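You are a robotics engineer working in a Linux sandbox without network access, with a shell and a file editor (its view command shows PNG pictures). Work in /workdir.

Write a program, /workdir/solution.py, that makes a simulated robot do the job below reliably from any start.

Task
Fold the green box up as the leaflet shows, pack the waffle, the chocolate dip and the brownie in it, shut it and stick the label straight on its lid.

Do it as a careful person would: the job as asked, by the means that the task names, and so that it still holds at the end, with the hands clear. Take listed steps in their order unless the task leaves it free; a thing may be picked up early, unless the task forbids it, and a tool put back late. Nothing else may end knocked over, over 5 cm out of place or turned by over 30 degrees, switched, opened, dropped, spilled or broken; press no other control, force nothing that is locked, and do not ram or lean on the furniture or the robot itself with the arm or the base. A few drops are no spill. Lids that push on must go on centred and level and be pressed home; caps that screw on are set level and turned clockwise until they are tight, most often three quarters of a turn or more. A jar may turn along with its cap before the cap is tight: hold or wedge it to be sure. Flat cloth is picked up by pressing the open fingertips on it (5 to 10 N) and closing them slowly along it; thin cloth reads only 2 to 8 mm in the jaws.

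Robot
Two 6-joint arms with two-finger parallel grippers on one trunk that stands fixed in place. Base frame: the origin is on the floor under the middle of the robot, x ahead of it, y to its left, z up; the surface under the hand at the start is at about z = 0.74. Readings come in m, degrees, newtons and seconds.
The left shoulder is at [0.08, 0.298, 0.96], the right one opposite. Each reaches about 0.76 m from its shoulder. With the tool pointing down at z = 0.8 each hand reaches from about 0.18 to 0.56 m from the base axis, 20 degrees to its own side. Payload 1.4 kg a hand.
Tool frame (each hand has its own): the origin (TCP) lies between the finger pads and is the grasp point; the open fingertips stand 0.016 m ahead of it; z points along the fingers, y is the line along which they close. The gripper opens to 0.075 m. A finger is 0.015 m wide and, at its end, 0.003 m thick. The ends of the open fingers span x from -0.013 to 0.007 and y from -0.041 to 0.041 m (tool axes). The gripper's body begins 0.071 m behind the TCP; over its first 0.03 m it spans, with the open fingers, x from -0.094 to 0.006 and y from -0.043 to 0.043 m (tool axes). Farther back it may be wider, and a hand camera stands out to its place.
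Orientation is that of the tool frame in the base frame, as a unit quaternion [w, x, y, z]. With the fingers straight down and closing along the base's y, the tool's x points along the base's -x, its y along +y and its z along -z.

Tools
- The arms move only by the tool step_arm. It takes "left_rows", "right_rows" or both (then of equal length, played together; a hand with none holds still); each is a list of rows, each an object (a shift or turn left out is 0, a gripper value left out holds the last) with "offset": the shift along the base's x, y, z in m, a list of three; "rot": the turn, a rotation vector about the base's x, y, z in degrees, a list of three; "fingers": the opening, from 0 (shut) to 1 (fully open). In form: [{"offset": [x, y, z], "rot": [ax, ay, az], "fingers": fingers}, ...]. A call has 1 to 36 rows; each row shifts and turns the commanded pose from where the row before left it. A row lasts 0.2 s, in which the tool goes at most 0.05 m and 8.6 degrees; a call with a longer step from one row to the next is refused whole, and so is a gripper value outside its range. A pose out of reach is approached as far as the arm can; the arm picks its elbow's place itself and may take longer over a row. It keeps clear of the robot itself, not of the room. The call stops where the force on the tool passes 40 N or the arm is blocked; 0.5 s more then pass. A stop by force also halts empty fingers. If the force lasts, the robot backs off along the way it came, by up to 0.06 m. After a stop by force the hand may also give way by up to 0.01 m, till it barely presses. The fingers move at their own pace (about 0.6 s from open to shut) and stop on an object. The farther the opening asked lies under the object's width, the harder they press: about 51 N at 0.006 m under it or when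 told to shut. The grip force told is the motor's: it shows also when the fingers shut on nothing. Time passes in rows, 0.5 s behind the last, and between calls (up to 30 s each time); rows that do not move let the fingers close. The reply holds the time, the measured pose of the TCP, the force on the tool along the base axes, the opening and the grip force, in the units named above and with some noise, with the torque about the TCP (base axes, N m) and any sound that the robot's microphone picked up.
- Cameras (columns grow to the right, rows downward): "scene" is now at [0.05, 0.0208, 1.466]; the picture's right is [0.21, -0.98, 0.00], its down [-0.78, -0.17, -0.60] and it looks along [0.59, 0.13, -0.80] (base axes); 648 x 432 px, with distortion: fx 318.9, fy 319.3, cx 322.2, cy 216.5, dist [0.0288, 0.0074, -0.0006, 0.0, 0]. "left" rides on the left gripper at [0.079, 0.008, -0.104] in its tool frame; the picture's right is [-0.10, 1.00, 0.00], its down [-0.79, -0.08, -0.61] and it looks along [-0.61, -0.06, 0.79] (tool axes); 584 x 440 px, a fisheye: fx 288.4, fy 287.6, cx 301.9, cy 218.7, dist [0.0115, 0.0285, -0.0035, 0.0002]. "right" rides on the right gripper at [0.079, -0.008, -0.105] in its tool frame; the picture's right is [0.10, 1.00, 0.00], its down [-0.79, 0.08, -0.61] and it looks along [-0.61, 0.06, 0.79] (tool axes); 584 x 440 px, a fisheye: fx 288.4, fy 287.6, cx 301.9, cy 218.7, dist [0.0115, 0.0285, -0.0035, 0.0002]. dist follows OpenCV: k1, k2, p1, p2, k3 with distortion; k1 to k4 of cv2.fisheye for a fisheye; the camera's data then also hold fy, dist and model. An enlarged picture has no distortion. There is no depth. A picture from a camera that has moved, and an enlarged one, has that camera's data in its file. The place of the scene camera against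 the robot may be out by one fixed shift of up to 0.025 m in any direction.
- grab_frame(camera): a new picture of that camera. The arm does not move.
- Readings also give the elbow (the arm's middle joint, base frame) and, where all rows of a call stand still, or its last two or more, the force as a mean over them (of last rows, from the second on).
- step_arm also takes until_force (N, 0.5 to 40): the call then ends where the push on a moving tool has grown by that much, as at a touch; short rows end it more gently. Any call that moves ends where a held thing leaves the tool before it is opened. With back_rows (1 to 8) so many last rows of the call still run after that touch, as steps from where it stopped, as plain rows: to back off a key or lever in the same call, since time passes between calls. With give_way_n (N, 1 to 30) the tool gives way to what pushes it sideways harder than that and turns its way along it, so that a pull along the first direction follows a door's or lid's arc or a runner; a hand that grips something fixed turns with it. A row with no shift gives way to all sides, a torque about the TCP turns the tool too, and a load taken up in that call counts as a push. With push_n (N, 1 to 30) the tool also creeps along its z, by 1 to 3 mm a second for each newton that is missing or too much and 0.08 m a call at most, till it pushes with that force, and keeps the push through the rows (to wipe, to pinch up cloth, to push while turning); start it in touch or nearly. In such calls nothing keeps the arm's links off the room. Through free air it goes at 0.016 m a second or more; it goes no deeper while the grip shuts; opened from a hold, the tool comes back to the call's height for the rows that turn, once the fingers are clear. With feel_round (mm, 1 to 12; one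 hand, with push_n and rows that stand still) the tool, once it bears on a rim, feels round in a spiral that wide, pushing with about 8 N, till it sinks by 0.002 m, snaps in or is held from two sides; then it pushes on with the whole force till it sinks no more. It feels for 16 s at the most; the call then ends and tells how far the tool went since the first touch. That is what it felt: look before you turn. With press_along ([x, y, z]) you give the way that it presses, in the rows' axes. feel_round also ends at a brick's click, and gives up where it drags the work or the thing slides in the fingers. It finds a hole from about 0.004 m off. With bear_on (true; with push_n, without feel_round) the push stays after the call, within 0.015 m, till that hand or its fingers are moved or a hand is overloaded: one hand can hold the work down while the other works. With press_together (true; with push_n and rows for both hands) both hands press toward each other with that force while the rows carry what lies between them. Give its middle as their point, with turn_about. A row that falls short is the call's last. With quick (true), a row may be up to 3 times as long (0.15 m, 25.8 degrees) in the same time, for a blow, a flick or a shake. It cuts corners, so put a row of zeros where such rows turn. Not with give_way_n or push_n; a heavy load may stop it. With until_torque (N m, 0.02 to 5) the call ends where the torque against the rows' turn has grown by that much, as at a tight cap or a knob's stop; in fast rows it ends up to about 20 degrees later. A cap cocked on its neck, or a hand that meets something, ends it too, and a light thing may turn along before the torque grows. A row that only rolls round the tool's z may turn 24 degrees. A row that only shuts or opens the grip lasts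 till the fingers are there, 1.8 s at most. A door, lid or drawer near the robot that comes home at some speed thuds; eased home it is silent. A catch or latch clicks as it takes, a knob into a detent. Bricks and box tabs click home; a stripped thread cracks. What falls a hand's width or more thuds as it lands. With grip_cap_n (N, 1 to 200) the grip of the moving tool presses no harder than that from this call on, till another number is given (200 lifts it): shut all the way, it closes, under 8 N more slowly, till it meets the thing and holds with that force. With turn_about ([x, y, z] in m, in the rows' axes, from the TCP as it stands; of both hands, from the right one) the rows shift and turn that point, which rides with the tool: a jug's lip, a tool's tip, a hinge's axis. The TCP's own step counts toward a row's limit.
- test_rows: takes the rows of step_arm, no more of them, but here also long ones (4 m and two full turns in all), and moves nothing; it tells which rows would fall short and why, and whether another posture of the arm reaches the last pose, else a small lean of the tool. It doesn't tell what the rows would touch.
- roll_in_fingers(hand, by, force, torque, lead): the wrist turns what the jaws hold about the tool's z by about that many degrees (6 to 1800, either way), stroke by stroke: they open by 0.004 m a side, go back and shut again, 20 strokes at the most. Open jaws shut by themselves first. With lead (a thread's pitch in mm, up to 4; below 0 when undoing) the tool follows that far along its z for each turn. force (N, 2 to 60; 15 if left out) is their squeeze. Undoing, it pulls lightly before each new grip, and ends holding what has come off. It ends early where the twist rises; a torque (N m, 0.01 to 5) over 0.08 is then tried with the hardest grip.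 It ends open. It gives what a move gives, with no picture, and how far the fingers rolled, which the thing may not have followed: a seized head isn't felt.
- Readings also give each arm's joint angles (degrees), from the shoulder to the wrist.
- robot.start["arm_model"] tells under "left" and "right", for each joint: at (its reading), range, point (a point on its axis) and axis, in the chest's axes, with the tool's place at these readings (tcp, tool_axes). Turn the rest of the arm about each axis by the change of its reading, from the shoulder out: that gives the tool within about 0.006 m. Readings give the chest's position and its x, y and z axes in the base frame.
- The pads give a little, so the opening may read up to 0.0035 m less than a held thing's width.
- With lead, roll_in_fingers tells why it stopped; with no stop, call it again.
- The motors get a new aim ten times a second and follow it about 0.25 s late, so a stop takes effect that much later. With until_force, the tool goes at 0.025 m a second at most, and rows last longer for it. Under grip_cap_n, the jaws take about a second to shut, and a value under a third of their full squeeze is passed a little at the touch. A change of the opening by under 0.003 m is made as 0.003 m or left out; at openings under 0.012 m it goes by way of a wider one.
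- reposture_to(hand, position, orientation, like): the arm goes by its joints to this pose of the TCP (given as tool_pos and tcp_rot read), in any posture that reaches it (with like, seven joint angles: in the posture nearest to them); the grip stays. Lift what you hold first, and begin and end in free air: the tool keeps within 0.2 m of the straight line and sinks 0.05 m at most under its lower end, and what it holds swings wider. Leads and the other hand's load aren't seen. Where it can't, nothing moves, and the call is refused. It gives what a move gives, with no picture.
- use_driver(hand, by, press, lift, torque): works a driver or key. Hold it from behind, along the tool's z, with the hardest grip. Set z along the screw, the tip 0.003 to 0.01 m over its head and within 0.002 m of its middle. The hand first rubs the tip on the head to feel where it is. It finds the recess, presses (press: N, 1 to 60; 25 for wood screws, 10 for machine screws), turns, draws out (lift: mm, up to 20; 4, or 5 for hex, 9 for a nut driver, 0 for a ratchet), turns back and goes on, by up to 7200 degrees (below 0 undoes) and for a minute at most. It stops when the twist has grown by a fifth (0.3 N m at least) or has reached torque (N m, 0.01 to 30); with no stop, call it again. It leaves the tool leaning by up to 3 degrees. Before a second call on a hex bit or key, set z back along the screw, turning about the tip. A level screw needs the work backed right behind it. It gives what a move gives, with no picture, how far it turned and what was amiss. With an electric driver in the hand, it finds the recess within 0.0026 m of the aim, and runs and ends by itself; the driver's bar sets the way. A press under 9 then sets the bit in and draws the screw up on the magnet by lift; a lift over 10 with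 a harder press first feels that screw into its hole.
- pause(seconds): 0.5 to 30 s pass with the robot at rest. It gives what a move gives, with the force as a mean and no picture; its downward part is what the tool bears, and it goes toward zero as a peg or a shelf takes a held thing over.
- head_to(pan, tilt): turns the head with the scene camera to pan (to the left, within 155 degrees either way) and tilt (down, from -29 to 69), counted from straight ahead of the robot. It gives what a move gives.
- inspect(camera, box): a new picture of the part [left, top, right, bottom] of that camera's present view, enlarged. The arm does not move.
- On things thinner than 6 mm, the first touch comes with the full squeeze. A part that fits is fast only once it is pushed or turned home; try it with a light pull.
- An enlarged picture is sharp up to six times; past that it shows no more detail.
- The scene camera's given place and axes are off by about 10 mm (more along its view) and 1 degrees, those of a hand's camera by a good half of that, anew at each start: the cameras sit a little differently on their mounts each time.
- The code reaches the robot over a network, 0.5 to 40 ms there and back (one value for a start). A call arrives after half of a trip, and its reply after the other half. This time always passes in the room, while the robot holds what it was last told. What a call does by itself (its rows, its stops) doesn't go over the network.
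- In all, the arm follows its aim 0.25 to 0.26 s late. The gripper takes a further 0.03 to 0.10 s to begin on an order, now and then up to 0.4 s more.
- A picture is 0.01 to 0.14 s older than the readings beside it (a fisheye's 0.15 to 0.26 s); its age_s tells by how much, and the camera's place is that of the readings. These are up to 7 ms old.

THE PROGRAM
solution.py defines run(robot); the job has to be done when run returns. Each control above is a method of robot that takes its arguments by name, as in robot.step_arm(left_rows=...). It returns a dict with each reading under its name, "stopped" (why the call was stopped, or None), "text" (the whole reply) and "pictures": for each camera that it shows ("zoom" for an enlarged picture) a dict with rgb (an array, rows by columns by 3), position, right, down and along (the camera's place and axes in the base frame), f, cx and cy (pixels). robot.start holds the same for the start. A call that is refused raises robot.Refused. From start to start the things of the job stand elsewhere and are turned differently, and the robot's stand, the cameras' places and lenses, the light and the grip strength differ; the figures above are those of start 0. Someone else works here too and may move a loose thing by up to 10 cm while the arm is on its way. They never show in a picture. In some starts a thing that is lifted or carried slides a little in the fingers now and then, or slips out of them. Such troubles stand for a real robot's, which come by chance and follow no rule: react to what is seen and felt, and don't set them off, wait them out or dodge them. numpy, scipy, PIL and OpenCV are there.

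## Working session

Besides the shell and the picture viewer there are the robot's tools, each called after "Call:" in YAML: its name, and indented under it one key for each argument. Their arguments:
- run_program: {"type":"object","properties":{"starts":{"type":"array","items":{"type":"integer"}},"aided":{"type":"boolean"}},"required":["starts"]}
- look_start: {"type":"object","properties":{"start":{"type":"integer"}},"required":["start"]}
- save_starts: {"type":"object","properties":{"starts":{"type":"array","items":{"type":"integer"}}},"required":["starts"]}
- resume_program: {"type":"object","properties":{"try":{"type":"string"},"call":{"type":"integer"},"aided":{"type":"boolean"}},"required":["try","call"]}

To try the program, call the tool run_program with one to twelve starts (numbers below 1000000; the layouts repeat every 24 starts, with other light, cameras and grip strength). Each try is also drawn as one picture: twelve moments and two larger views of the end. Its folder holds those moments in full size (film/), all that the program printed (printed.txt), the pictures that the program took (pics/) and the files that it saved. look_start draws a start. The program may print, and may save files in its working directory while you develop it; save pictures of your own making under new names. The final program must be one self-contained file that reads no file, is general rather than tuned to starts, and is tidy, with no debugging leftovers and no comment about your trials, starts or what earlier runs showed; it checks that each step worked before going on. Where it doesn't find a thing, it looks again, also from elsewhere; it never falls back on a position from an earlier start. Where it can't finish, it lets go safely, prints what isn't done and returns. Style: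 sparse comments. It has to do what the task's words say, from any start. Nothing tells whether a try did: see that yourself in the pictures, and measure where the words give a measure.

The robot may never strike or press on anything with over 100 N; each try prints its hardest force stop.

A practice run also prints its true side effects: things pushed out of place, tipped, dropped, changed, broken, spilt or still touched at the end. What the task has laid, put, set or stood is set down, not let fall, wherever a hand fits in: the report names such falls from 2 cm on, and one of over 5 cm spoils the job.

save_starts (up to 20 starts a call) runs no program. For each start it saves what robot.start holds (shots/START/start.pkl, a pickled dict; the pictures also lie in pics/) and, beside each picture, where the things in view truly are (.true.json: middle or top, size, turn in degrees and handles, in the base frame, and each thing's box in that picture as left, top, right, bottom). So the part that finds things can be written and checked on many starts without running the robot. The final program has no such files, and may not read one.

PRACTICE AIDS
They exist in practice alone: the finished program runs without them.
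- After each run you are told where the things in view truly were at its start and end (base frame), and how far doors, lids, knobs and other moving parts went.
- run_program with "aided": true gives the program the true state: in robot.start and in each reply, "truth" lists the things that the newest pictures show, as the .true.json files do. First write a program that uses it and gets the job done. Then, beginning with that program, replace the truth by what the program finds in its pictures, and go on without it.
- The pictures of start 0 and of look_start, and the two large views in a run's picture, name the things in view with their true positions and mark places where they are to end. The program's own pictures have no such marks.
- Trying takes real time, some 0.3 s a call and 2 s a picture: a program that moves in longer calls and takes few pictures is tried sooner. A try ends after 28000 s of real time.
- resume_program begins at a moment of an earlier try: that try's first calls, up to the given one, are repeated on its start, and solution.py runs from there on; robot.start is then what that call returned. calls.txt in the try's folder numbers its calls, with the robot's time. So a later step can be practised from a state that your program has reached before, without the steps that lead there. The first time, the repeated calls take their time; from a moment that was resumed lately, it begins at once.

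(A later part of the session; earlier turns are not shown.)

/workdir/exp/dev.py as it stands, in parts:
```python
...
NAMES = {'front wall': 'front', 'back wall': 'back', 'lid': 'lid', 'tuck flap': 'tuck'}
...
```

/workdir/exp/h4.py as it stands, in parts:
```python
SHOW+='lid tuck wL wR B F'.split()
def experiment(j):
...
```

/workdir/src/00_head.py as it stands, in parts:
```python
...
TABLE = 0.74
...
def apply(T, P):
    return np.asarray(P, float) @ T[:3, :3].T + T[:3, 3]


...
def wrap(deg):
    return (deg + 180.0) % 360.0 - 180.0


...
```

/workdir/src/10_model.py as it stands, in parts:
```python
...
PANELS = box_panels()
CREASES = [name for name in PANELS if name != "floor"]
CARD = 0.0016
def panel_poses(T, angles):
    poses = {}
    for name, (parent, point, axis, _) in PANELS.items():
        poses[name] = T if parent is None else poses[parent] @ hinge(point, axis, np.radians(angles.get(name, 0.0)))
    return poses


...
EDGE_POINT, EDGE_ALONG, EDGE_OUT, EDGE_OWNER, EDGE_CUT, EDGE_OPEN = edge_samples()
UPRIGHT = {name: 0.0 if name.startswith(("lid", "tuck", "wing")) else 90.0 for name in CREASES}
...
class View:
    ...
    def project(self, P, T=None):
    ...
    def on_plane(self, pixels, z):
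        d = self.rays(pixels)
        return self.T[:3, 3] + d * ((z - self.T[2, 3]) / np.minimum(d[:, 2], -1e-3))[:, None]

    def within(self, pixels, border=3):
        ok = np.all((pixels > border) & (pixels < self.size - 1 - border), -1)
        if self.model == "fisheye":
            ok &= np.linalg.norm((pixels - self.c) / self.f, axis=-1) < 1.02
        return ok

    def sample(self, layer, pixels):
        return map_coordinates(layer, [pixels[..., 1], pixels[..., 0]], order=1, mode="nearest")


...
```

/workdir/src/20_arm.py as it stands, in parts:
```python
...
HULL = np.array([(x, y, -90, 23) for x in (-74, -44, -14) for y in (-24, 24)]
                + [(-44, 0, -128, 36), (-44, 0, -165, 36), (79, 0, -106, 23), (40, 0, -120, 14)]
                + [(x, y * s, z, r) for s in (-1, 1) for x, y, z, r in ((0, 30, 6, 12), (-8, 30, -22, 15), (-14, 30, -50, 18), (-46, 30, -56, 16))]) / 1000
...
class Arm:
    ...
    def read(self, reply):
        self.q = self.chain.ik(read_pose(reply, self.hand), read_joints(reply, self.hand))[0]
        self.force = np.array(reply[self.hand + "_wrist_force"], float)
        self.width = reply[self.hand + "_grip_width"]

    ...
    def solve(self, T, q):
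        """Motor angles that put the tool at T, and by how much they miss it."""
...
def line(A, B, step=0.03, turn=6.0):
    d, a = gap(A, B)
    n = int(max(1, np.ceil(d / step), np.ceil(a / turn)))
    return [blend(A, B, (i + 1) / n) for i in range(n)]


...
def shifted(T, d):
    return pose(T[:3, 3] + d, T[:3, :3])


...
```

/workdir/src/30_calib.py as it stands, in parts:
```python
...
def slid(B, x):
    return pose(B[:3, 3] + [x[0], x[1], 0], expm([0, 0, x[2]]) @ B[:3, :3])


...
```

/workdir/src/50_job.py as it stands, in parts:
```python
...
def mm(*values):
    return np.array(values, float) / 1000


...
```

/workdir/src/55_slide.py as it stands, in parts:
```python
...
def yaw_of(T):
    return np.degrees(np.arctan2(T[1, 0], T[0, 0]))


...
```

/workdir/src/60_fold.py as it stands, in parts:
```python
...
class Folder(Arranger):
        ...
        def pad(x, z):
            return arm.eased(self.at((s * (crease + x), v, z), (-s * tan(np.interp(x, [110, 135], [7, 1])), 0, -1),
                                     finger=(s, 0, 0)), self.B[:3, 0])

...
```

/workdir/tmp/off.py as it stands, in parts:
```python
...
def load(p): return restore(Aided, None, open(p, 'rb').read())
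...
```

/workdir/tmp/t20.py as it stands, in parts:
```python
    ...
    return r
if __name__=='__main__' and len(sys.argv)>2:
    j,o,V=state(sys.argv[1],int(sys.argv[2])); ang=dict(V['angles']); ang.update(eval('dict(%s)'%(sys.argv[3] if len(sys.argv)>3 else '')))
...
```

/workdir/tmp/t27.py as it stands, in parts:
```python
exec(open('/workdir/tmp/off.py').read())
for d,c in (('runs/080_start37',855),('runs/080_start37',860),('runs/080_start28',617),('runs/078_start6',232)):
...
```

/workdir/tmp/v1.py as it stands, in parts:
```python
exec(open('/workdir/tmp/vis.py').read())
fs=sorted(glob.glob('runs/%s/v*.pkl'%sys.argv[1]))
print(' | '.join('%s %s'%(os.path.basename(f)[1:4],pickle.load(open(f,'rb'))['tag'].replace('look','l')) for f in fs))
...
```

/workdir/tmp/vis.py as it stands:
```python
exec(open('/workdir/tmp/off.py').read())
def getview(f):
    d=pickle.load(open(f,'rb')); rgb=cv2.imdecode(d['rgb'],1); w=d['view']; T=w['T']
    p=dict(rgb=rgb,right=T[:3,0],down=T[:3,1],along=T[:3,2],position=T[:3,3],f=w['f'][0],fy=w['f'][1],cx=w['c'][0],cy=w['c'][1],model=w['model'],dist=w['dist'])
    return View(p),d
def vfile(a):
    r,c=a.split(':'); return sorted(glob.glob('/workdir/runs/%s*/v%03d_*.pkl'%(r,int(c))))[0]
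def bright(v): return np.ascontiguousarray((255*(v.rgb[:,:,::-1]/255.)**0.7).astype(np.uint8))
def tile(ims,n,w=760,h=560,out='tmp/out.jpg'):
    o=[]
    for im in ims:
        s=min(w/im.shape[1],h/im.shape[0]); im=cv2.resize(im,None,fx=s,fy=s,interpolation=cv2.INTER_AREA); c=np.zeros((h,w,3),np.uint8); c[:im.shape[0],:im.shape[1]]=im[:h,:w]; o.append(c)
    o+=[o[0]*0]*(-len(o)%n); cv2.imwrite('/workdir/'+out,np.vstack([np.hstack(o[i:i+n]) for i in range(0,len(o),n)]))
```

View /workdir/tmp/out.jpg

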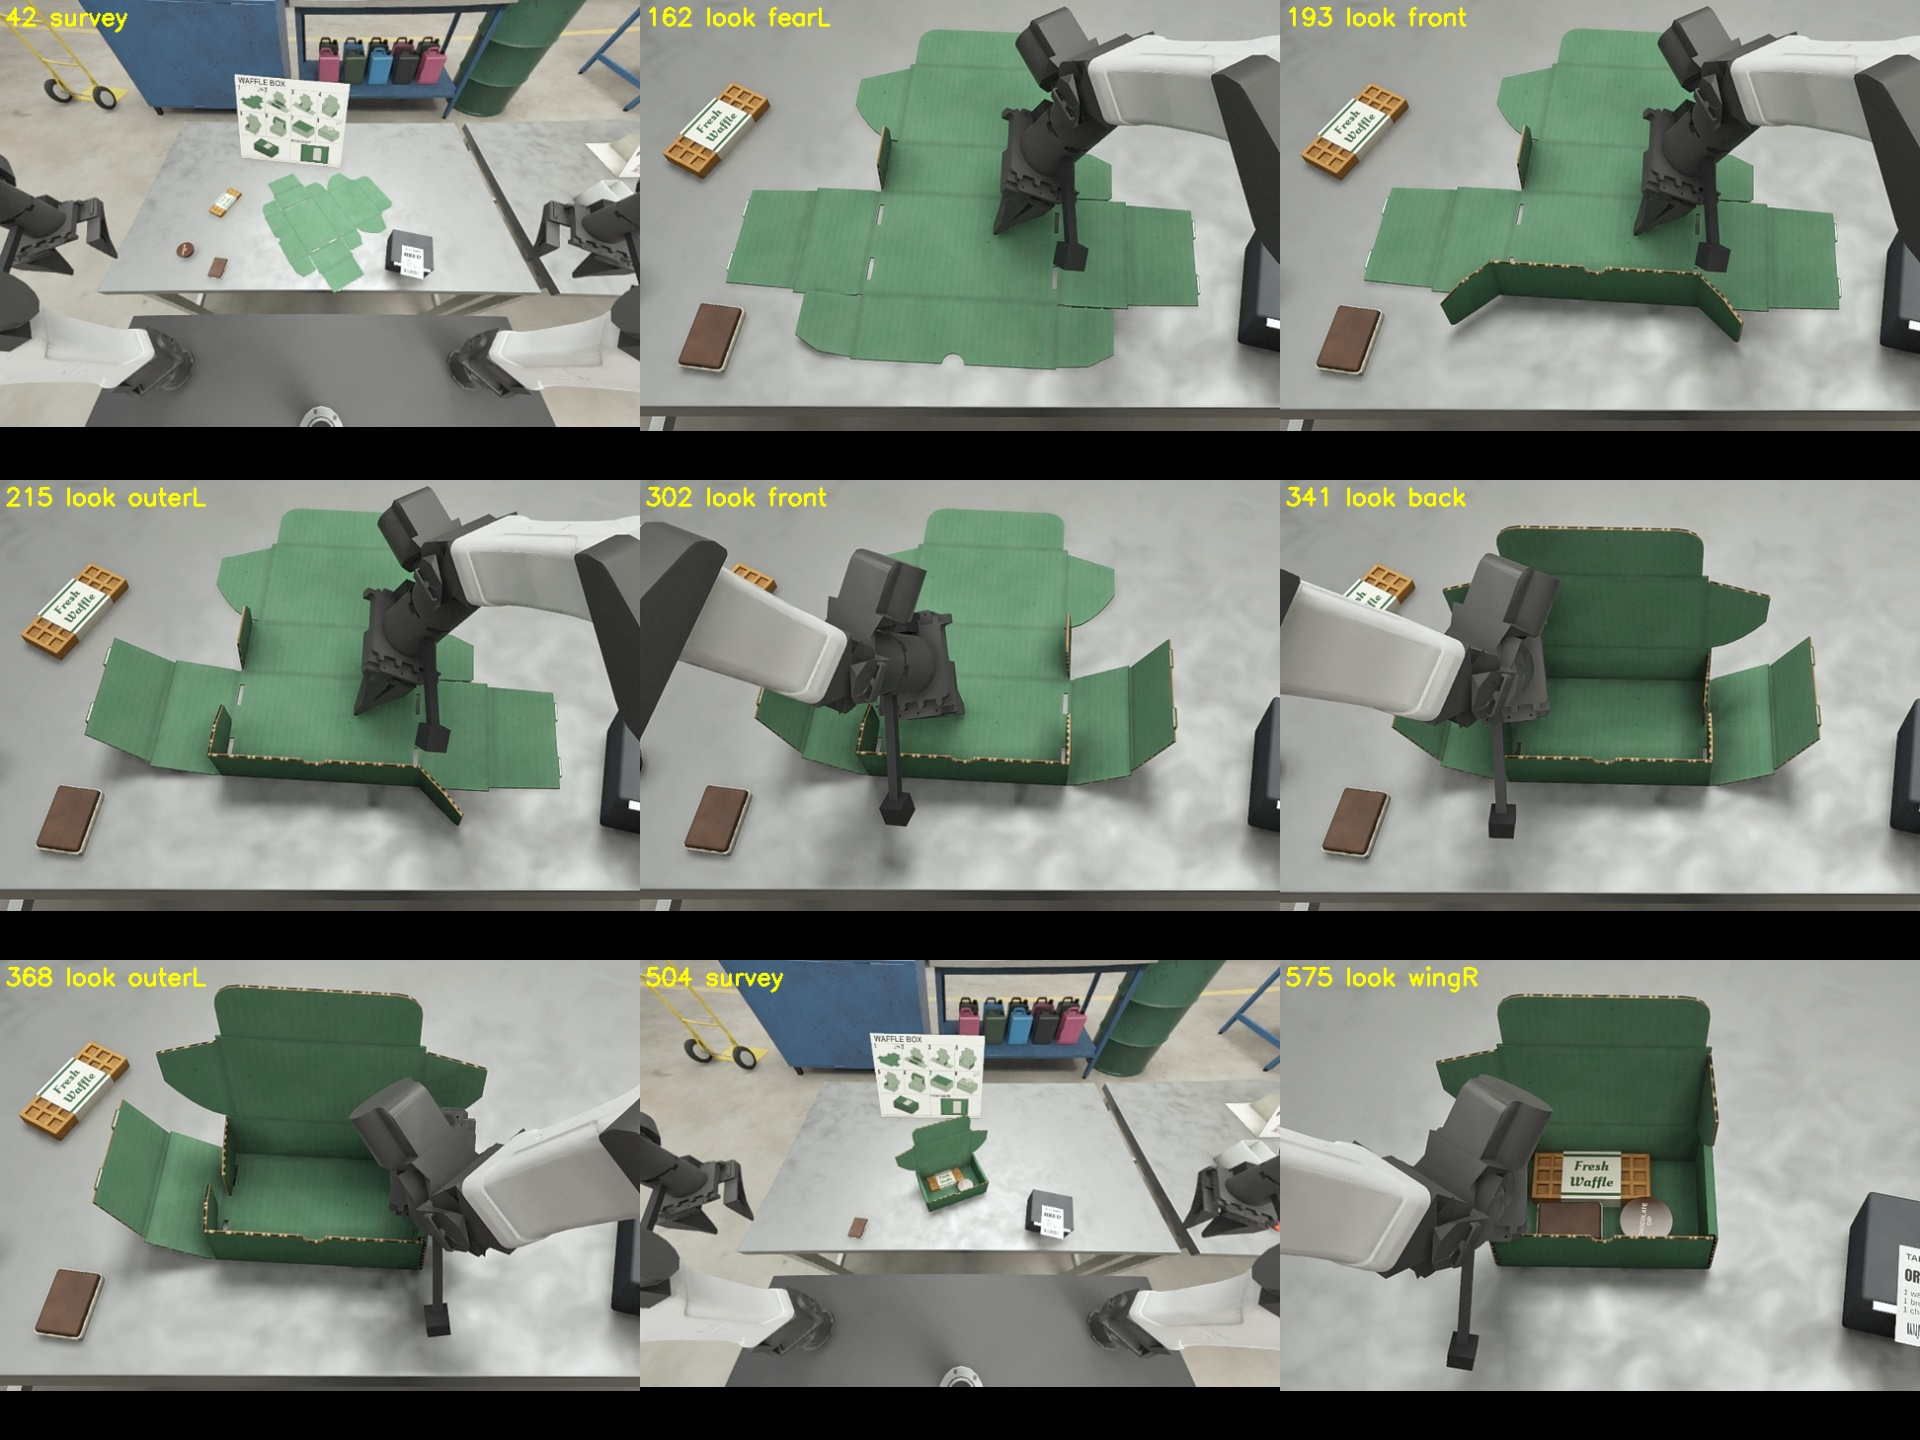

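```bash
cd /workdir && cat > src/35_see.py <<'E'
# ---------------------------------------------------------------- seeing the box

def owner_map():
    """Which panel each square millimetre of the blank belongs to."""
    owners = np.full((640, 640), -1, np.int16)
    for k, (_, _, _, outline) in enumerate(PANELS.values()):
        cv2.fillPoly(owners, [np.round((outline[:, :2] * 1000 + 320) * 8).astype(np.int32)], k, shift=3)
    return owners


OWNERS = owner_map()
EDGE_BESIDE = OWNERS[tuple(np.round((EDGE_POINT + 0.002 * EDGE_OUT)[:, 1::-1] * 1000 + 320).astype(int).T)]


def contour_points(view):
    """Places and outward directions of the picture's edges that border on green card."""
    layers = [np.clip(view.greenness, 0.03, 0.24) * 4.5, 1.3 * np.log(view.light + 8)]
    (hx, hy), (lx, ly) = ((cv2.Sobel(layer, cv2.CV_32F, 1, 0) / 8, cv2.Sobel(layer, cv2.CV_32F, 0, 1) / 8) for layer in layers)
    deep = cv2.erode((view.greenness > 0.13).astype(np.uint8), np.ones((5, 5), np.uint8)) > 0
    found = []
    for gx, gy, where, least, signs in ((-hx, -hy, ~deep, 0.1, [1]), (lx, ly, deep, 0.032, [1, -1])):
        strength = np.hypot(gx, gy)
        y, x = np.nonzero(where & (strength > least))
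        p, n, here = np.c_[x, y].astype(float), np.c_[gx[y, x], gy[y, x]] / strength[y, x, None], strength[y, x]
        before, after = view.sample(strength, p - n), view.sample(strength, p + n)
        peak = (here >= before) & (here > after)
        p = p + n * (0.5 * (before - after) / np.minimum(before - 2 * here + after, -1e-9))[:, None]
        found += [np.c_[p, sign * n][peak] for sign in signs]
    return np.concatenate(found)


class Sighting:
    """Fits the box's place and its creases' angles to one picture; `hidden` marks where other things may cover it."""

    def __init__(self, view, hidden):
        self.view, self.hidden = view, hidden
        self.points = contour_points(view)
        self.tree = cKDTree(self.points * [1, 1, 5, 5])
        green = cv2.morphologyEx((view.greenness > 0.13).astype(np.uint8), cv2.MORPH_CLOSE, np.ones((5, 5), np.uint8)) > 0
        self.evidence = np.where(green, 1, np.where(hidden, 0, -1)).astype(np.float32)[::2, ::2].copy()
        self.scale = 1000 * np.linalg.norm(view.T[:3, 3] - view.on_plane([view.size / 2], TABLE)[0]) / view.f[0]

    def outline(self, B, angles, only=slice(None)):
        """The panels' poses, and points on the outlines of the faces that are turned to the camera."""
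        poses = np.array(list(panel_poses(B, angles).values()))
        eye = np.einsum("kji,kj->ki", poses[:, :3, :3], self.view.T[:3, 3] - poses[:, :3, 3])
        owner = EDGE_OWNER[only]
        local = EDGE_POINT[only] - np.outer(eye[owner, 2] < 0, [0, 0, CARD])
        return poses, eye, np.einsum("nij,nj->ni", poses[owner, :3, :3], local) + poses[owner, :3, 3]

    def edges(self, B, angles):
        """The box's edges that can show: their numbers, pixels and outward directions; and its silhouette."""
        poses, eye, P = self.outline(B, angles)
        local = np.einsum("kni,kij->knj", P - poses[:, None, :3, 3], poses[:, :3, :3]) + [0, 0, CARD / 2]
        behind = (local[..., 2] * eye[:, None, 2] < 0) & (np.abs(local[..., 2]) > CARD)
        k, i = np.nonzero(behind)
        hit = local[k, i, :2] + (eye[k, :2] - local[k, i, :2]) * (local[k, i, 2] / (local[k, i, 2] - eye[k, 2]))[:, None]
        x, y = np.clip(hit * 1000 + 320.5, 0, 639).astype(int).T
        shown = EDGE_CUT | (np.sum(poses[EDGE_OWNER, :3, 2] * poses[EDGE_BESIDE, :3, 2], 1) < 0.93)
        shown[i[OWNERS[y, x] == k]] = False
        i = np.nonzero(shown)[0]
        R, sight = poses[EDGE_OWNER[i], :3, :3], eye[EDGE_OWNER[i]] - EDGE_POINT[i]
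        out = EDGE_OUT[i] - np.outer(np.sign(sight[:, 2]) * (np.sum(sight * EDGE_OUT[i], 1) > 0), [0, 0, 1])
        p, along, out = self.view.project(P[i] + 0.001 * np.einsum("nij,cnj->cni", R, [0 * out, EDGE_ALONG[i], out]))
        n = (along - p)[:, ::-1] * [-1, 1]
        length = np.linalg.norm(n, axis=1) + 1e-9
        n *= (np.sign(np.sum(n * (out - p), 1)) / length)[:, None]
        ok = self.view.within(p)
        silhouette = np.zeros(self.evidence.shape, np.uint8)
        for T, panel in zip(poses, PANELS.values()):
            cv2.fillPoly(silhouette, [np.clip(self.view.project(apply(T, panel[3])) * 4, -9999, 9999).astype(np.int32)], 1, shift=3)
        return i[ok], p[ok], n[ok], length[ok], silhouette
E
cat > tmp/v2.py <<'E'
exec(open('/workdir/tmp/vis.py').read())
ims=[]
for a in sys.argv[1:]:
    v,d=getview(vfile(a)); s=Sighting(v,np.zeros(v.light.shape,bool)); i,p,n,l,_=s.edges(d['B'],d['angles'])
    lo=np.maximum(p.min(0)-8,0).astype(int); hi=(p.max(0)+8).astype(int); Z=3
    im=cv2.resize(bright(v),None,fx=Z,fy=Z,interpolation=cv2.INTER_CUBIC)
    for q in s.points: im[int(q[1]*Z+1.5),int(q[0]*Z+1.5)]=(0,255,255)
    for q,m,c in zip(p,n,EDGE_CUT[i]): cv2.line(im,tuple((q*Z+1.5).astype(int)),tuple(((q+1.5*m)*Z+1.5).astype(int)),(0,0,255) if c else (255,0,255),1)
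    ims.append(im[lo[1]*Z:hi[1]*Z,lo[0]*Z:hi[0]*Z])
tile(ims,2,1000,800)
E
python3 tmp/v2.py 081_start40:341 081_start45:320
```

```text
Traceback (most recent call last):
  File "/workdir/tmp/v2.py", line 4, in <module>
    v,d=getview(vfile(a)); s=Sighting(v,np.zeros(v.light.shape,bool)); i,p,n,l,_=s.edges(d['B'],d['angles'])
                ~~~~~^^^
  File "<string>", line 7, in vfile
IndexError: list index out of range
```

```bash
cd /workdir && python3 tmp/v2.py 081_start40:341 081_start40:215
```

```text
(no output)
```

View /workdir/tmp/out.jpg

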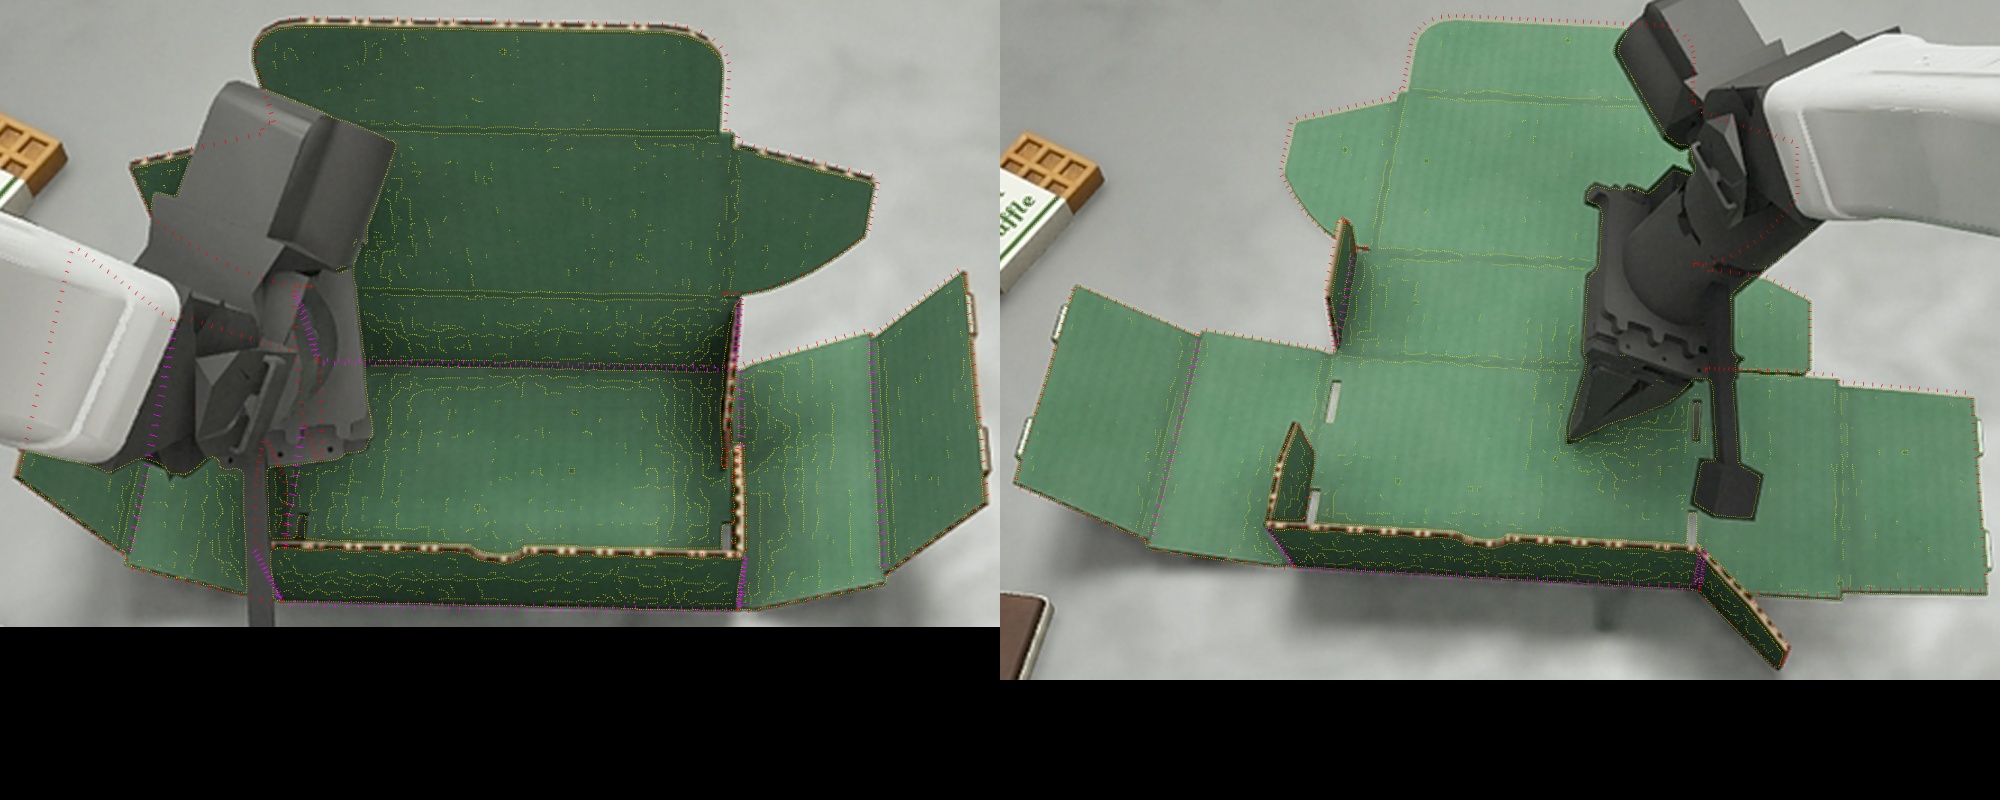

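```bash
cd /workdir && python3 - <<'E'
s=open('src/35_see.py').read()
s=s[:s.index('def contour_points')]+'''SWING = {"fron": (0, 120), "fear": (-80, 132), "bear": (0, 132), "back": (0, 94), "lid": (-20, 92), "tuck": (0, 140),
         "wing": (-8, 132), "oute": (0, 96), "topL": (0, 100), "topR": (0, 100), "inne": (0, 112)}


def square(size):
    return np.ones((size, size), np.uint8)


def ridge_points(view, gx, gy, where, least):
    """Places, to a fraction of a pixel, and directions of the steepest slopes."""
    strength = np.hypot(gx, gy)
    y, x = np.nonzero(where & (strength > least))
    p, n, here = np.c_[x, y].astype(float), np.c_[gx[y, x], gy[y, x]] / strength[y, x, None], strength[y, x]
    before, after = view.sample(strength, p - n), view.sample(strength, p + n)
    p = p + n * (0.5 * (before - after) / np.minimum(before - 2 * here + after, -1e-9))[:, None]
    return np.c_[p, n][(here >= before) & (here > after)]


def slopes(layer):
    return cv2.Sobel(layer, cv2.CV_32F, 1, 0) / 8, cv2.Sobel(layer, cv2.CV_32F, 0, 1) / 8


def balls_mask(view, centres, radii):
    mask = np.zeros(view.light.shape, np.uint8)
    depth = (centres - view.T[:3, 3]) @ view.T[:3, 2]
    for p, r in zip(view.project(centres[depth > 0.1]), (radii / depth)[depth > 0.1] * view.f[0]):
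        cv2.circle(mask, tuple(int(v) for v in np.clip(p, -9999, 9999)), int(r), 1, -1)
    return mask


class Sighting:
    """Fits the box's place and its creases' angles to one picture; `hidden` marks where other things may cover it."""

    SPACE = np.array([1, 1, 6, 6])

    def __init__(self, view, hidden):
        self.view = view
        green = (view.greenness > 0.13).astype(np.uint8)
        covered = cv2.morphologyEx(hidden & (1 - green), cv2.MORPH_OPEN, square(7))
        self.free = 1 - cv2.dilate(covered, square(5))
        deep = cv2.erode(green, square(5))
        shades = ridge_points(view, *slopes(np.log(view.light + 8)), deep > 0, 0.055)
        self.points = np.r_[ridge_points(view, *slopes(-np.clip(view.greenness, 0.03, 0.22)), self.free > deep, 0.022), shades, shades * [1, 1, -1, -1]]
        self.tree = cKDTree(self.points * self.SPACE)
        self.some = self.points[np.round(self.points[:, :2]).astype(int)[np.arange(len(self.points)), np.abs(self.points[:, 2:]).argmin(1)] % 3 == 0]
        self.evidence = (2.0 * cv2.morphologyEx(green, cv2.MORPH_CLOSE, square(5)) - 1).astype(np.float32)
        self.evidence = cv2.resize(self.evidence * (1 - covered), None, fx=0.5, fy=0.5, interpolation=cv2.INTER_AREA)

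    def outline(self, B, angles, only=slice(None)):
        """The panels' poses, the camera's place in each, and points round the faces that are turned to it."""
        poses = np.array(list(panel_poses(B, angles).values()))
        eye = np.einsum("kji,kj->ki", poses[:, :3, :3], self.view.T[:3, 3] - poses[:, :3, 3])
        owner = EDGE_OWNER[only]
        local = EDGE_POINT[only] - np.outer(eye[owner, 2] < 0, [0, 0, CARD])
        return poses, eye, np.einsum("nij,nj->ni", poses[owner, :3, :3], local) + poses[owner, :3, 3]

    def silhouette(self, poses):
        mask = np.zeros(self.evidence.shape, np.uint8)
        corners = self.view.project(np.concatenate([apply(T, panel[3]) for T, panel in zip(poses, PANELS.values())]))
        for polygon in np.split(np.clip(corners * 4 - 2, -9999, 9999).astype(np.int32), np.cumsum([len(p[3]) for p in PANELS.values()])[:-1]):
            cv2.fillPoly(mask, [polygon], 1, shift=3)
        return mask

    def edges(self, B, angles):
        """The box's edges that should show: their numbers, pixels with outward directions, and lengths; also the panels' poses."""
        poses, eye, P = self.outline(B, angles)
        i = np.nonzero(EDGE_CUT | (np.sum(poses[EDGE_OWNER, :3, 2] * poses[EDGE_BESIDE, :3, 2], 1) < 0.85))[0]
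        local = (P[i] - poses[:, None, :3, 3]) @ poses[:, :3, :3] + [0, 0, CARD / 2]
        k, j = np.nonzero((local[..., 2] * eye[:, None, 2] < 0) & (np.abs(local[..., 2]) > CARD))
        A, C = local[k, j], eye[k]
        x, y = np.clip((A + (C - A) * (A[:, 2:] / (A[:, 2:] - C[:, 2:])))[:, :2] * 1000 + 320.5, 0, 639).astype(int).T
        i = np.delete(i, j[OWNERS[y, x] == k])
        sight = eye[EDGE_OWNER[i]] - EDGE_POINT[i]
        striped = EDGE_CUT[i] & (np.sum(sight * EDGE_OUT[i], 1) > 0)
        out = EDGE_OUT[i] - np.outer(np.sign(sight[:, 2]) * striped, [0, 0, 1])
        p, along, out = self.view.project(P[i] + 0.001 * np.einsum("nij,cnj->cni", poses[EDGE_OWNER[i], :3, :3], [0 * out, EDGE_ALONG[i], out]))
        n = (along - p)[:, ::-1] * [-1, 1]
        length = np.linalg.norm(n, axis=1) + 1e-9
        n *= (np.sign(np.sum(n * (out - p), 1)) / length)[:, None]
        x, y = np.clip(p + 0.5, 0, self.view.size - 1).astype(int).T
        ok = self.view.within(p) & (self.free[y, x] > 0)
        return i[ok], np.c_[p - n * np.where(striped, INSET[0], INSET[1])[:, None], n][ok], length[ok], poses

    def score(self, B, angles, blur):
        """How much of the picture's edges and green this shape explains, less what it would show and isn't there."""
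        i, model, length, poses = self.edges(B, angles)
        if len(i) < 10:
            return -1e4
        missing = 1 - np.exp(-0.5 * (self.tree.query(model * self.SPACE, distance_upper_bound=4 * blur)[0] / (blur + 0.7)) ** 2)
        d, k = cKDTree(model * self.SPACE).query(self.some * self.SPACE, distance_upper_bound=3.5 + 2 * blur)
        seen, k = self.some[np.isfinite(d)], k[np.isfinite(d)]
        explained = np.exp(-0.5 * (np.sum((seen - model[k])[:, :2] * model[k, 2:], 1) / blur) ** 2)
        return (3 * explained.sum() - 5 * (missing * length) @ np.where(EDGE_CUT[i], 0.6, 0.15)
                + 0.5 * cv2.sumElems(self.evidence * self.silhouette(poses))[0])

    def locate(self, B, angles, reach=40, turns=range(-18, 19, 3)):
        """The box's rough place, by its green alone."""
        best, padded = (-np.inf, B), np.pad(self.evidence, reach)
        for turn in turns:
            turned = slid(B, [0, 0, np.radians(turn)])
            match = cv2.matchTemplate(padded, self.silhouette(panel_poses(turned, angles).values()).astype(np.float32), cv2.TM_CCORR)
            _, most, _, spot = cv2.minMaxLoc(match)
            middle = self.view.project(B[:3, 3])
            a, b = self.view.on_plane([middle, middle + 2 * (np.array(spot) - reach)], TABLE)
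            best = max(best, (most - abs(turn), shifted(turned, b - a)), key=lambda b: b[0])
        return best[1]

    def refine(self, B, angles, loose, reaches):
        """Draws the model's edges onto the picture's; `loose` tells for each crease by how much it may be off."""
        names, given = list(loose), np.array([angles[name] for name in loose])
        x, spread = np.zeros(3 + len(names)), np.r_[20, 20, 10, list(loose.values())]

        def shape(x):
            return slid(B, x[:3] * [0.001, 0.001, np.pi / 180]), {**angles, **dict(zip(names, given + x[3:]))}

        for reach in reaches:
            i, model, length, _ = self.edges(*shape(x))
            d, k = self.tree.query(model * self.SPACE, distance_upper_bound=reach + 1.5)
            ok = np.isfinite(d)
            i, model, length = i[ok], model[ok], length[ok]
            error = np.sum((self.points[k[ok]] - model)[:, :2] * model[:, 2:], 1)
            now, *moved = (self.view.project(self.outline(*shape(x + dx), i)[2]) for dx in np.r_[[0 * x], 0.02 * np.eye(len(x))])
            J = np.clip(np.sum((moved - now) * model[:, 2:], -1).T / 0.02, -12, 12)
            weight = 0.3 * length * np.where(EDGE_CUT[i], 1, 0.5) / (1 + (2.5 * error / reach) ** 2)
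            x += np.linalg.solve(J.T * weight @ J + np.diag(spread ** -2.0), J.T * weight @ error - x / spread ** 2)
        return shape(x)

    def search(self, B, angles, names, loose):
        """The best angles for these creases, out of their whole swing."""
        steps = {1: [2 if names[0] == "back" else 4], 2: [6, 10], 3: [8, 14, 22]}[len(names)]
        tries = np.array([[angles[name] for name in names], *product(*(np.arange(*SWING[name[:4]], step) for name, step in zip(names, steps)))])
        scores = np.array([self.score(B, {**angles, **dict(zip(names, row))}, 1.5 + len(names)) for row in tries])
        found = []
        for k in range(4):
            row = tries[scores.argmax() if k else 0]
            scores[(np.abs(tries - row) <= np.multiply(steps, 1.6 if k else 0.5)).all(1)] = -np.inf
            shape = self.refine(B, {**angles, **dict(zip(names, row))}, {name: 25 if name in names else loose[name] for name in loose}, (6, 4, 2.5))
            found.append((self.score(*shape, 1.2) + 12 * (k == 0), shape))
        return max(found, key=lambda f: f[0])[1]

    def doubt(self, B, angles):
        """For each panel, the length of its cut edges that show in the picture and of those that fail to."""
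        i, model, length, _ = self.edges(B, angles)
        there = self.tree.query(model * self.SPACE)[0] < 3
        return {name: [5 * length[EDGE_CUT[i] & (EDGE_OWNER[i] == k) & (there == t)].sum() for t in (True, False)] for k, name in enumerate(PANELS)}

    def fit(self, B, angles, groups, free):
        """The box's place and angles. The creases in `groups` have been worked on; the others in `free` may have given a little."""
        loose = dict.fromkeys(free, 3.0)
        starts = [self.refine(start, angles, {}, (8, 5, 3)) for start in (B, self.locate(B, angles))]
        B, angles = max(starts, key=lambda shape: self.score(*shape, 1.5))
        for names in groups:
            B, angles = self.search(B, angles, names.split(), loose)
        B, angles = self.refine(B, angles, loose, (4, 2.5))
        for name in free:
            there, missing = self.doubt(B, angles)[name]
            if missing > 15 + 0.4 * there:
                B, angles = self.search(B, angles, [name], loose)
        return self.refine(B, angles, dict.fromkeys(free, 10.0), (2.5, 2))


INSET = [0.8, 0.2]
'''
open('src/35_see.py','w').write(s)
E
cat > tmp/v3.py <<'E'
exec(open('/workdir/tmp/vis.py').read())
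import time
def hidden_of(v,d,B):
    C,R=[],[]
    for T,w,P in d['arms']:
        C+=[apply(T,HULL[:,:3]),np.linspace(P[4],P[3],3),np.linspace(P[3],P[2],9),np.linspace(P[2],P[1],9),apply(T,np.linspace([0,0,-.135],[.075,0,-.112],5))]
        R+=[HULL[:,3]+.012,[.075]*3,[.06]*9,[.06]*9,[.022]*5]
    m=balls_mask(v,np.concatenate(C),np.concatenate(R))
    if d['angles']['outerL']>80: cv2.fillConvexPoly(m,cv2.convexHull(v.project(apply(B,mm(*product((-92,92),(-45,52),(10,66))))).astype(np.int32)),1)
    return m
def groups_of(tag):
    g=[]
    for n in tag.split()[1:]:
        g+={'front':['front','fearL','fearR'],'outerL':['outerL topL'],'outerR':['outerR topR'],'lid':['lid tuck'],'tuck':[]}.get(n,[n])
    return g
def true_state(d):
    fresh={n for k,n in NAMES.items() if k in d['truth']}
    return d['B'],d['angles'],fresh
def draw(v,s,B,A,tag=''):
    i,m,l,_=s.edges(B,A); p=m[:,:2]; lo=np.maximum(p.min(0)-25,0).astype(int); hi=(p.max(0)+25).astype(int); Z=2
    im=cv2.resize(bright(v),None,fx=Z,fy=Z,interpolation=cv2.INTER_CUBIC)
    for q in s.points: im[min(int(q[1]*Z+1),im.shape[0]-1),min(int(q[0]*Z+1),im.shape[1]-1)]=(0,255,255)
    for q,c in zip(m,EDGE_CUT[i]): cv2.line(im,tuple((q[:2]*Z+1).astype(int)),tuple(((q[:2]+2*q[2:])*Z+1).astype(int)),(0,0,255) if c else (255,0,255),1)
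    im=np.ascontiguousarray(im[lo[1]*Z:hi[1]*Z,lo[0]*Z:hi[0]*Z]); cv2.putText(im,tag,(5,25),0,0.7,(255,255,0),2); return im
def track(run,verbose=True):
    out=[]; state=None
    for f in sorted(glob.glob('runs/%s/v*.pkl'%run)):
        v,d=getview(f)
        if not d['tag'].startswith('look'): continue
        B0,A0=d['before']; Bt,At,fresh=true_state(d)
        if max(At.values())<3: state=None; continue
        A0=dict(A0 if state is None else state); g=groups_of(d['tag'])
        locked=At['outerL']>86 and At['outerR']>86 and At['innerL']>80 and At['innerR']>80
        if locked: A0.update({n:90.0 for n in CREASES if UPRIGHT[n]}); free=['lid','tuck','wingL','wingR']
        else:
            free=[n for n in CREASES if n not in('tuck','wingL','wingR')]
            for c in 'LR':
                if At['outer'+c]>86 and At['inner'+c]>80: A0.update({'outer'+c:90,'top'+c:88,'inner'+c:92})
        t=time.time(); s=Sighting(v,hidden_of(v,d,B0)); B,A=s.fit(B0,A0,g,free); state=A
        e=np.r_[(B[:2,3]-Bt[:2,3])*1000,wrap(yaw_of(B)-yaw_of(Bt))]
        out.append(dict(f=f,tag=d['tag'],e=e,A=A,At=At,B=B,fresh=fresh,t=time.time()-t,doubt=s.doubt(B,A),seen='green box' in d['truth']))
        if verbose: print(os.path.basename(f)[1:4],d['tag'][5:],np.round(e,1),' '.join('%s %.0f/%.0f%s'%(n,A[n],At[n],'' if n in fresh else '?') for n in CREASES if abs(A[n]-At[n])>2.5 or n in d['tag']),'%.1fs'%(time.time()-t),flush=True)
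    return out
if __name__=='__main__' and len(sys.argv)>1 and 'NOMAIN' not in globals():
    for r in sys.argv[1:]: pickle.dump(track(r,len(sys.argv)==2),open('tmp/track_%s.pkl'%r,'wb'))
E
OMP_NUM_THREADS=1 python3 tmp/v3.py 081_start40
```

```text
151 bearL [-1.6 -0.5 -0.2] fearL 7/0? bearL 95/94 outerL 3/0 fearR 3/0 0.3s
162 fearL [-2.  -0.2 -0.5] fearL 17/11? outerL 3/0 topL -4/-0? fearR 4/0 outerR 3/0 0.3s
172 front [-2.8 -0.6 -0.2] front 25/24 outerL 4/0 topL -5/-0? bearR 3/0 outerR 3/0 topR -4/-0 0.9s
176 fearL [-2.9 -0.4 -0.3] fearL 14/10? outerL 4/0 topL -6/-0? fearR 4/0 bearR 4/0 outerR 3/0 topR -4/-0 0.5s
193 front [-1.5  0.2 -0.4] front 95/93 topL -4/1? innerL 5/0? topR -3/-0 innerR 5/0 0.8s
202 fearL [-1.4 -0.3 -0.3] fearL 92/91 topL -4/1? innerL 6/0? innerR 5/0 0.6s
215 outerL [-1.8 -0.5 -0.3] outerL 16/13 topL 19/28? innerR 5/0? 0.6s
224 outerL [-1.7 -0.5 -0.4] outerL 36/34 topL 26/29? innerR 4/0? 0.7s
235  [-1.6 -1.2 -0.4] outerL 30/34 topL 26/29 topR -3/-0? innerR 3/0? 0.1s
248 bearR [-1.3 -1.1 -0.4] outerL 29/34 topL 26/29 bearR 97/95 topR -3/-0? 0.3s
256 fearR [-1.4 -1.4 -0.3] outerL 30/34 topL 26/29 fearR 89/91 0.7s
269 outerR [-1.4 -1.3 -0.3] outerL 30/34 topL 26/29 outerR 8/6 topR 23/55? 0.9s
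278 outerR [-1.3 -1.3 -0.3] outerL 30/34 topL 26/29 outerR 9/6 0.9s
288 outerR [-0.9 -2.2 -0.1] outerL 30/34 topL 26/29 bearR 98/95 outerR 31/31 topR 36/27? innerR -1/5? 0.9s
294 front [-0.9 -1.6 -0.2] front 84/83 outerL 29/34 topL 26/29 topR 39/27? innerR -5/5? 1.2s
302 front [-0.8 -1.6 -0.2] front 85/84 outerL 29/34 topL 26/29 topR 42/27? innerR -8/5? 1.2s
312 front [-1.  -1.5 -0.4] front 87/86 outerL 29/34 topL 26/29 topR 44/27? innerR -10/5? 1.0s
320  [-1.4 -0.4 -0.6] topL 27/29 outerR 27/31 topR 44/27 innerR -10/5? 0.1s
341 back [-1.5  1.  -0.1] back 93/92 fearL 90/83 bearL 95/98 topL 27/29 fearR 94/90? topR 39/27? innerR -10/5? 0.6s
343 back [-1.6  0.7 -0.2] back 89/88 fearL 86/83 fearR 94/90? bearR 89/95 topR 36/27? innerR -7/5? 0.6s
368 outerL [-0.2 -1.1 -1.1] outerL 33/30? topL 21/29? fearR 94/90 outerR 93/90 0.7s
394  [-1.2  1.1 -0.1]  0.1s
403  [-1.1  0.9 -0.2] outerR 90/95? 0.1s
412  [-0.4 -0.  -0.4] tuck 3/-0? topL 90/87 0.1s
545  [-2.1  0.1 -0.4] topL 90/87 innerL 90/93 outerR 90/96? 0.1s
549  [-2.   0.2 -0.3] topL 90/87 innerL 90/93 outerR 90/95? 0.1s
562 wingR [-1.5  1.  -0.3] topL 90/87 innerL 90/93 wingR 52/51? outerR 90/95? 0.3s
575 wingR [-1.8  0.9 -0.3] topL 90/87 innerL 90/93 wingR 87/85? outerR 90/95? 0.3s
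580  [-0.9  1.4 -0.3] topL 90/87 innerL 90/93? 0.1s
589  [-1.5  1.6 -0.4] topL 90/87? innerL 90/93? wingR 88/84 innerR 90/93 0.1s
600 wingL [-1.2  1.4 -0.5] wingL 53/52? topL 90/87? innerL 90/93? wingR 91/84 innerR 90/93 0.3s
612 wingL [-1.1  1.4 -0.7] tuck 4/-0? wingL 90/88? topL 90/87? innerL 90/93? wingR 94/84 0.3s
652 lid tuck [-0.9  0.5  0. ] lid 93/91? tuck 111/89? topL 90/87 innerL 90/93? wingR 94/89? topR 90/87? 1.1s
661 lid [-0.9  0.6 -0. ] lid 93/91? tuck 110/88? topL 90/87 innerL 90/93? wingR 93/89? topR 90/87? 1.1s
```

```bash
cd /workdir && cat > tmp/v4.py <<'E'
NOMAIN=1
exec(open('/workdir/tmp/v3.py').read())
# global geometry fit: face offsets, hinge depth, insets, per-run camera nudges
runs=['081_start%d'%k for k in (40,45,62,55,53,27,54)]+['080_start%d'%k for k in (28,30,37,47)]
data=[]
for ri,run in enumerate(runs):
    fs=[f for f in sorted(glob.glob('runs/%s/v*.pkl'%run))]
    for f in fs:
        v,d=getview(f)
        if not d['tag'].startswith('look') or 'green box' not in d['truth']: continue
        Bt,At,fresh=true_state(d)
        s=Sighting(v,hidden_of(v,d,Bt)); stale=[n for n in CREASES if n not in fresh and abs(At[n])>1.5]
        B,A=s.refine(Bt,At,dict.fromkeys(stale,4.),(5,3,2.5))
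        i,m,l,poses=s.edges(B,A); dd,k=s.tree.query(m*s.SPACE); ok=dd<3
        def good(n): return n=='floor' or (n not in stale and good(PANELS[n][0]))
        ok&=np.array([good(n) for n in PANELS])[EDGE_OWNER[i]]
        i,m,l,q=i[ok],m[ok],l[ok],s.points[k[ok]]
        _,eye,P=s.outline(B,A,i); striped=EDGE_CUT[i]&(np.sum((eye[EDGE_OWNER[i]]-EDGE_POINT[i])*EDGE_OUT[i],1)>0)
        p=v.project(P); e=np.sum((q[:,:2]-p)*m[:,2:],1); n=m[:,2:]
        def col(dP): return np.sum((v.project(P+dP*1e-3)-p)*n,1)
        R=poses[EDGE_OWNER[i],:3,:3]; inner=eye[EDGE_OWNER[i],2]>0
        G=[col(R[:,:,2]*inner[:,None]),col(-R[:,:,2]*~inner[:,None]),col(R[:,:,2]-[0,0,1]),-1.*striped,-1.*(EDGE_CUT[i]&~striped),-1.*~EDGE_CUT[i]]
        U=[col(np.array([1.,0,0])),col(np.array([0,1.,0])),col(np.cross([0,0,1],P-B[:3,3])*10)]
        data.append(dict(run=ri,e=e,G=np.array(G).T,U=np.array(U).T,l=l,own=EDGE_OWNER[i],i=i,off=(B[:2,3]-Bt[:2,3])*1000,flat=max(At.values())<3,inner=inner,A=A,Z=col(np.array([0,0,1.]))))
pickle.dump(data,open('tmp/geo.pkl','wb'))
E
OMP_NUM_THREADS=1 python3 tmp/v4.py; cat > tmp/v5.py <<'E'
exec(open('/workdir/tmp/off.py').read())
D=pickle.load(open('tmp/geo.pkl','rb')); print(len(D))
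def solve(cols):
    x=np.zeros(len(cols))
    for d in D: d['w']=d['l'].copy()
    for it in range(4):
        H=0;b=0
        for d in D:
            W=d['w']; U=d['U']; Pj=np.linalg.solve(U.T*W@U+1e-6*np.eye(3),U.T*W); d['P']=Pj
            G=d['G'][:,cols]; Gr=G-U@(Pj@G); er=d['e']-U@(Pj@d['e']); d['Gr'],d['er']=Gr,er; H=H+Gr.T*W@Gr; b=b+Gr.T*W@er
        x=np.linalg.solve(H,b)
        for d in D: d['r']=d['er']-d['Gr']@x; d['w']=d['l']/(1+(d['r']/0.7)**2); d['u']=d['P']@(d['e']-d['G'][:,cols]@x)
    print(cols,np.round(x,2).tolist(),'rms %.3f'%np.sqrt(np.mean(np.concatenate([d['r'] for d in D])**2)))
    for fl in (True,False): o=np.array([d['off']+d['u'][:2] for d in D if d['flat']==fl]); print('  flat',fl,np.round(o.mean(0),2).tolist(),np.round(o.std(0),2).tolist())
solve([3,4,5]); solve([0,1,3,4,5]); solve([0,1,2,3,4,5])
for k,n in enumerate(PANELS):
    out=[]
    for lo,hi in ((-3,3),(3,60),(60,200)):
        for dirn in ((1,0),(-1,0),(0,1),(0,-1)):
            r=np.concatenate([d['r'][(d['own']==k)&(EDGE_OUT[d['i']][:,:2]@dirn>0.9)] for d in D if lo<d['A'].get(n,0)+d['A'].get(PANELS[n][0],0)<=hi]+[[]])
            if len(r)>60 and abs(np.median(r))>0.35: out.append('%d%s:%.1f'%(hi,dirn,np.median(r)))
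    print(n,' '.join(out).replace(', ',','))
E
python3 tmp/v5.py
```

```text
372
[3, 4, 5] [0.17, -0.59, 0.32] rms 0.967
  flat True [-1.37, -0.7] [0.53, 0.55]
  flat False [-1.3, -0.81] [0.64, 0.98]
[0, 1, 3, 4, 5] [0.91, -1.64, 0.56, -0.57, 0.37] rms 0.841
  flat True [-2.12, -0.82] [0.56, 0.58]
  flat False [-2.03, -0.83] [0.59, 0.97]
[0, 1, 2, 3, 4, 5] [-0.63, -0.19, 1.33, 0.51, -0.86, 0.27] rms 0.832
  flat True [-1.47, -0.67] [0.58, 0.55]
  flat False [-1.24, -0.73] [0.57, 0.92]
floor 3(1,0):-0.4
front 60(0,1):1.1 200(1,0):0.6 200(-1,0):0.4
back 3(-1,0):-0.9 200(1,0):-0.7 200(-1,0):-0.6 200(0,1):0.5
lid 200(1,0):-0.4 200(-1,0):-0.5 200(0,1):1.9
tuck 3(0,1):-0.4
fearL 3(0,1):0.4 200(1,0):0.8 200(-1,0):0.7 200(0,1):-0.7 200(0,-1):-1.0
bearL 3(0,-1):-0.4 200(1,0):0.7 200(-1,0):-0.9 200(0,-1):-0.5
wingL 
outerL 3(-1,0):-0.4 3(0,-1):-0.4 60(1,0):0.4 60(-1,0):0.9 200(1,0):0.4 200(-1,0):1.7 200(0,1):-0.9 200(0,-1):-1.3
topL 3(0,-1):0.5 60(0,-1):-0.4 200(1,0):1.1 200(-1,0):1.6
innerL 3(-1,0):0.8 3(0,1):0.5 3(0,-1):0.6 60(-1,0):0.8 60(0,1):0.5 200(-1,0):0.5
fearR 3(0,1):0.5 60(1,0):-0.6 60(-1,0):1.5 60(0,-1):-1.4 200(1,0):-1.7 200(-1,0):0.6 200(0,1):-0.7 200(0,-1):-1.0
bearR 3(0,-1):-0.6 200(1,0):-0.8 200(0,1):-0.7 200(0,-1):-0.4
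wingR 3(1,0):-0.4
outerR 3(1,0):-0.6 60(-1,0):0.6 60(0,1):0.5
topR 3(0,-1):0.5
innerR 3(0,-1):0.4
```

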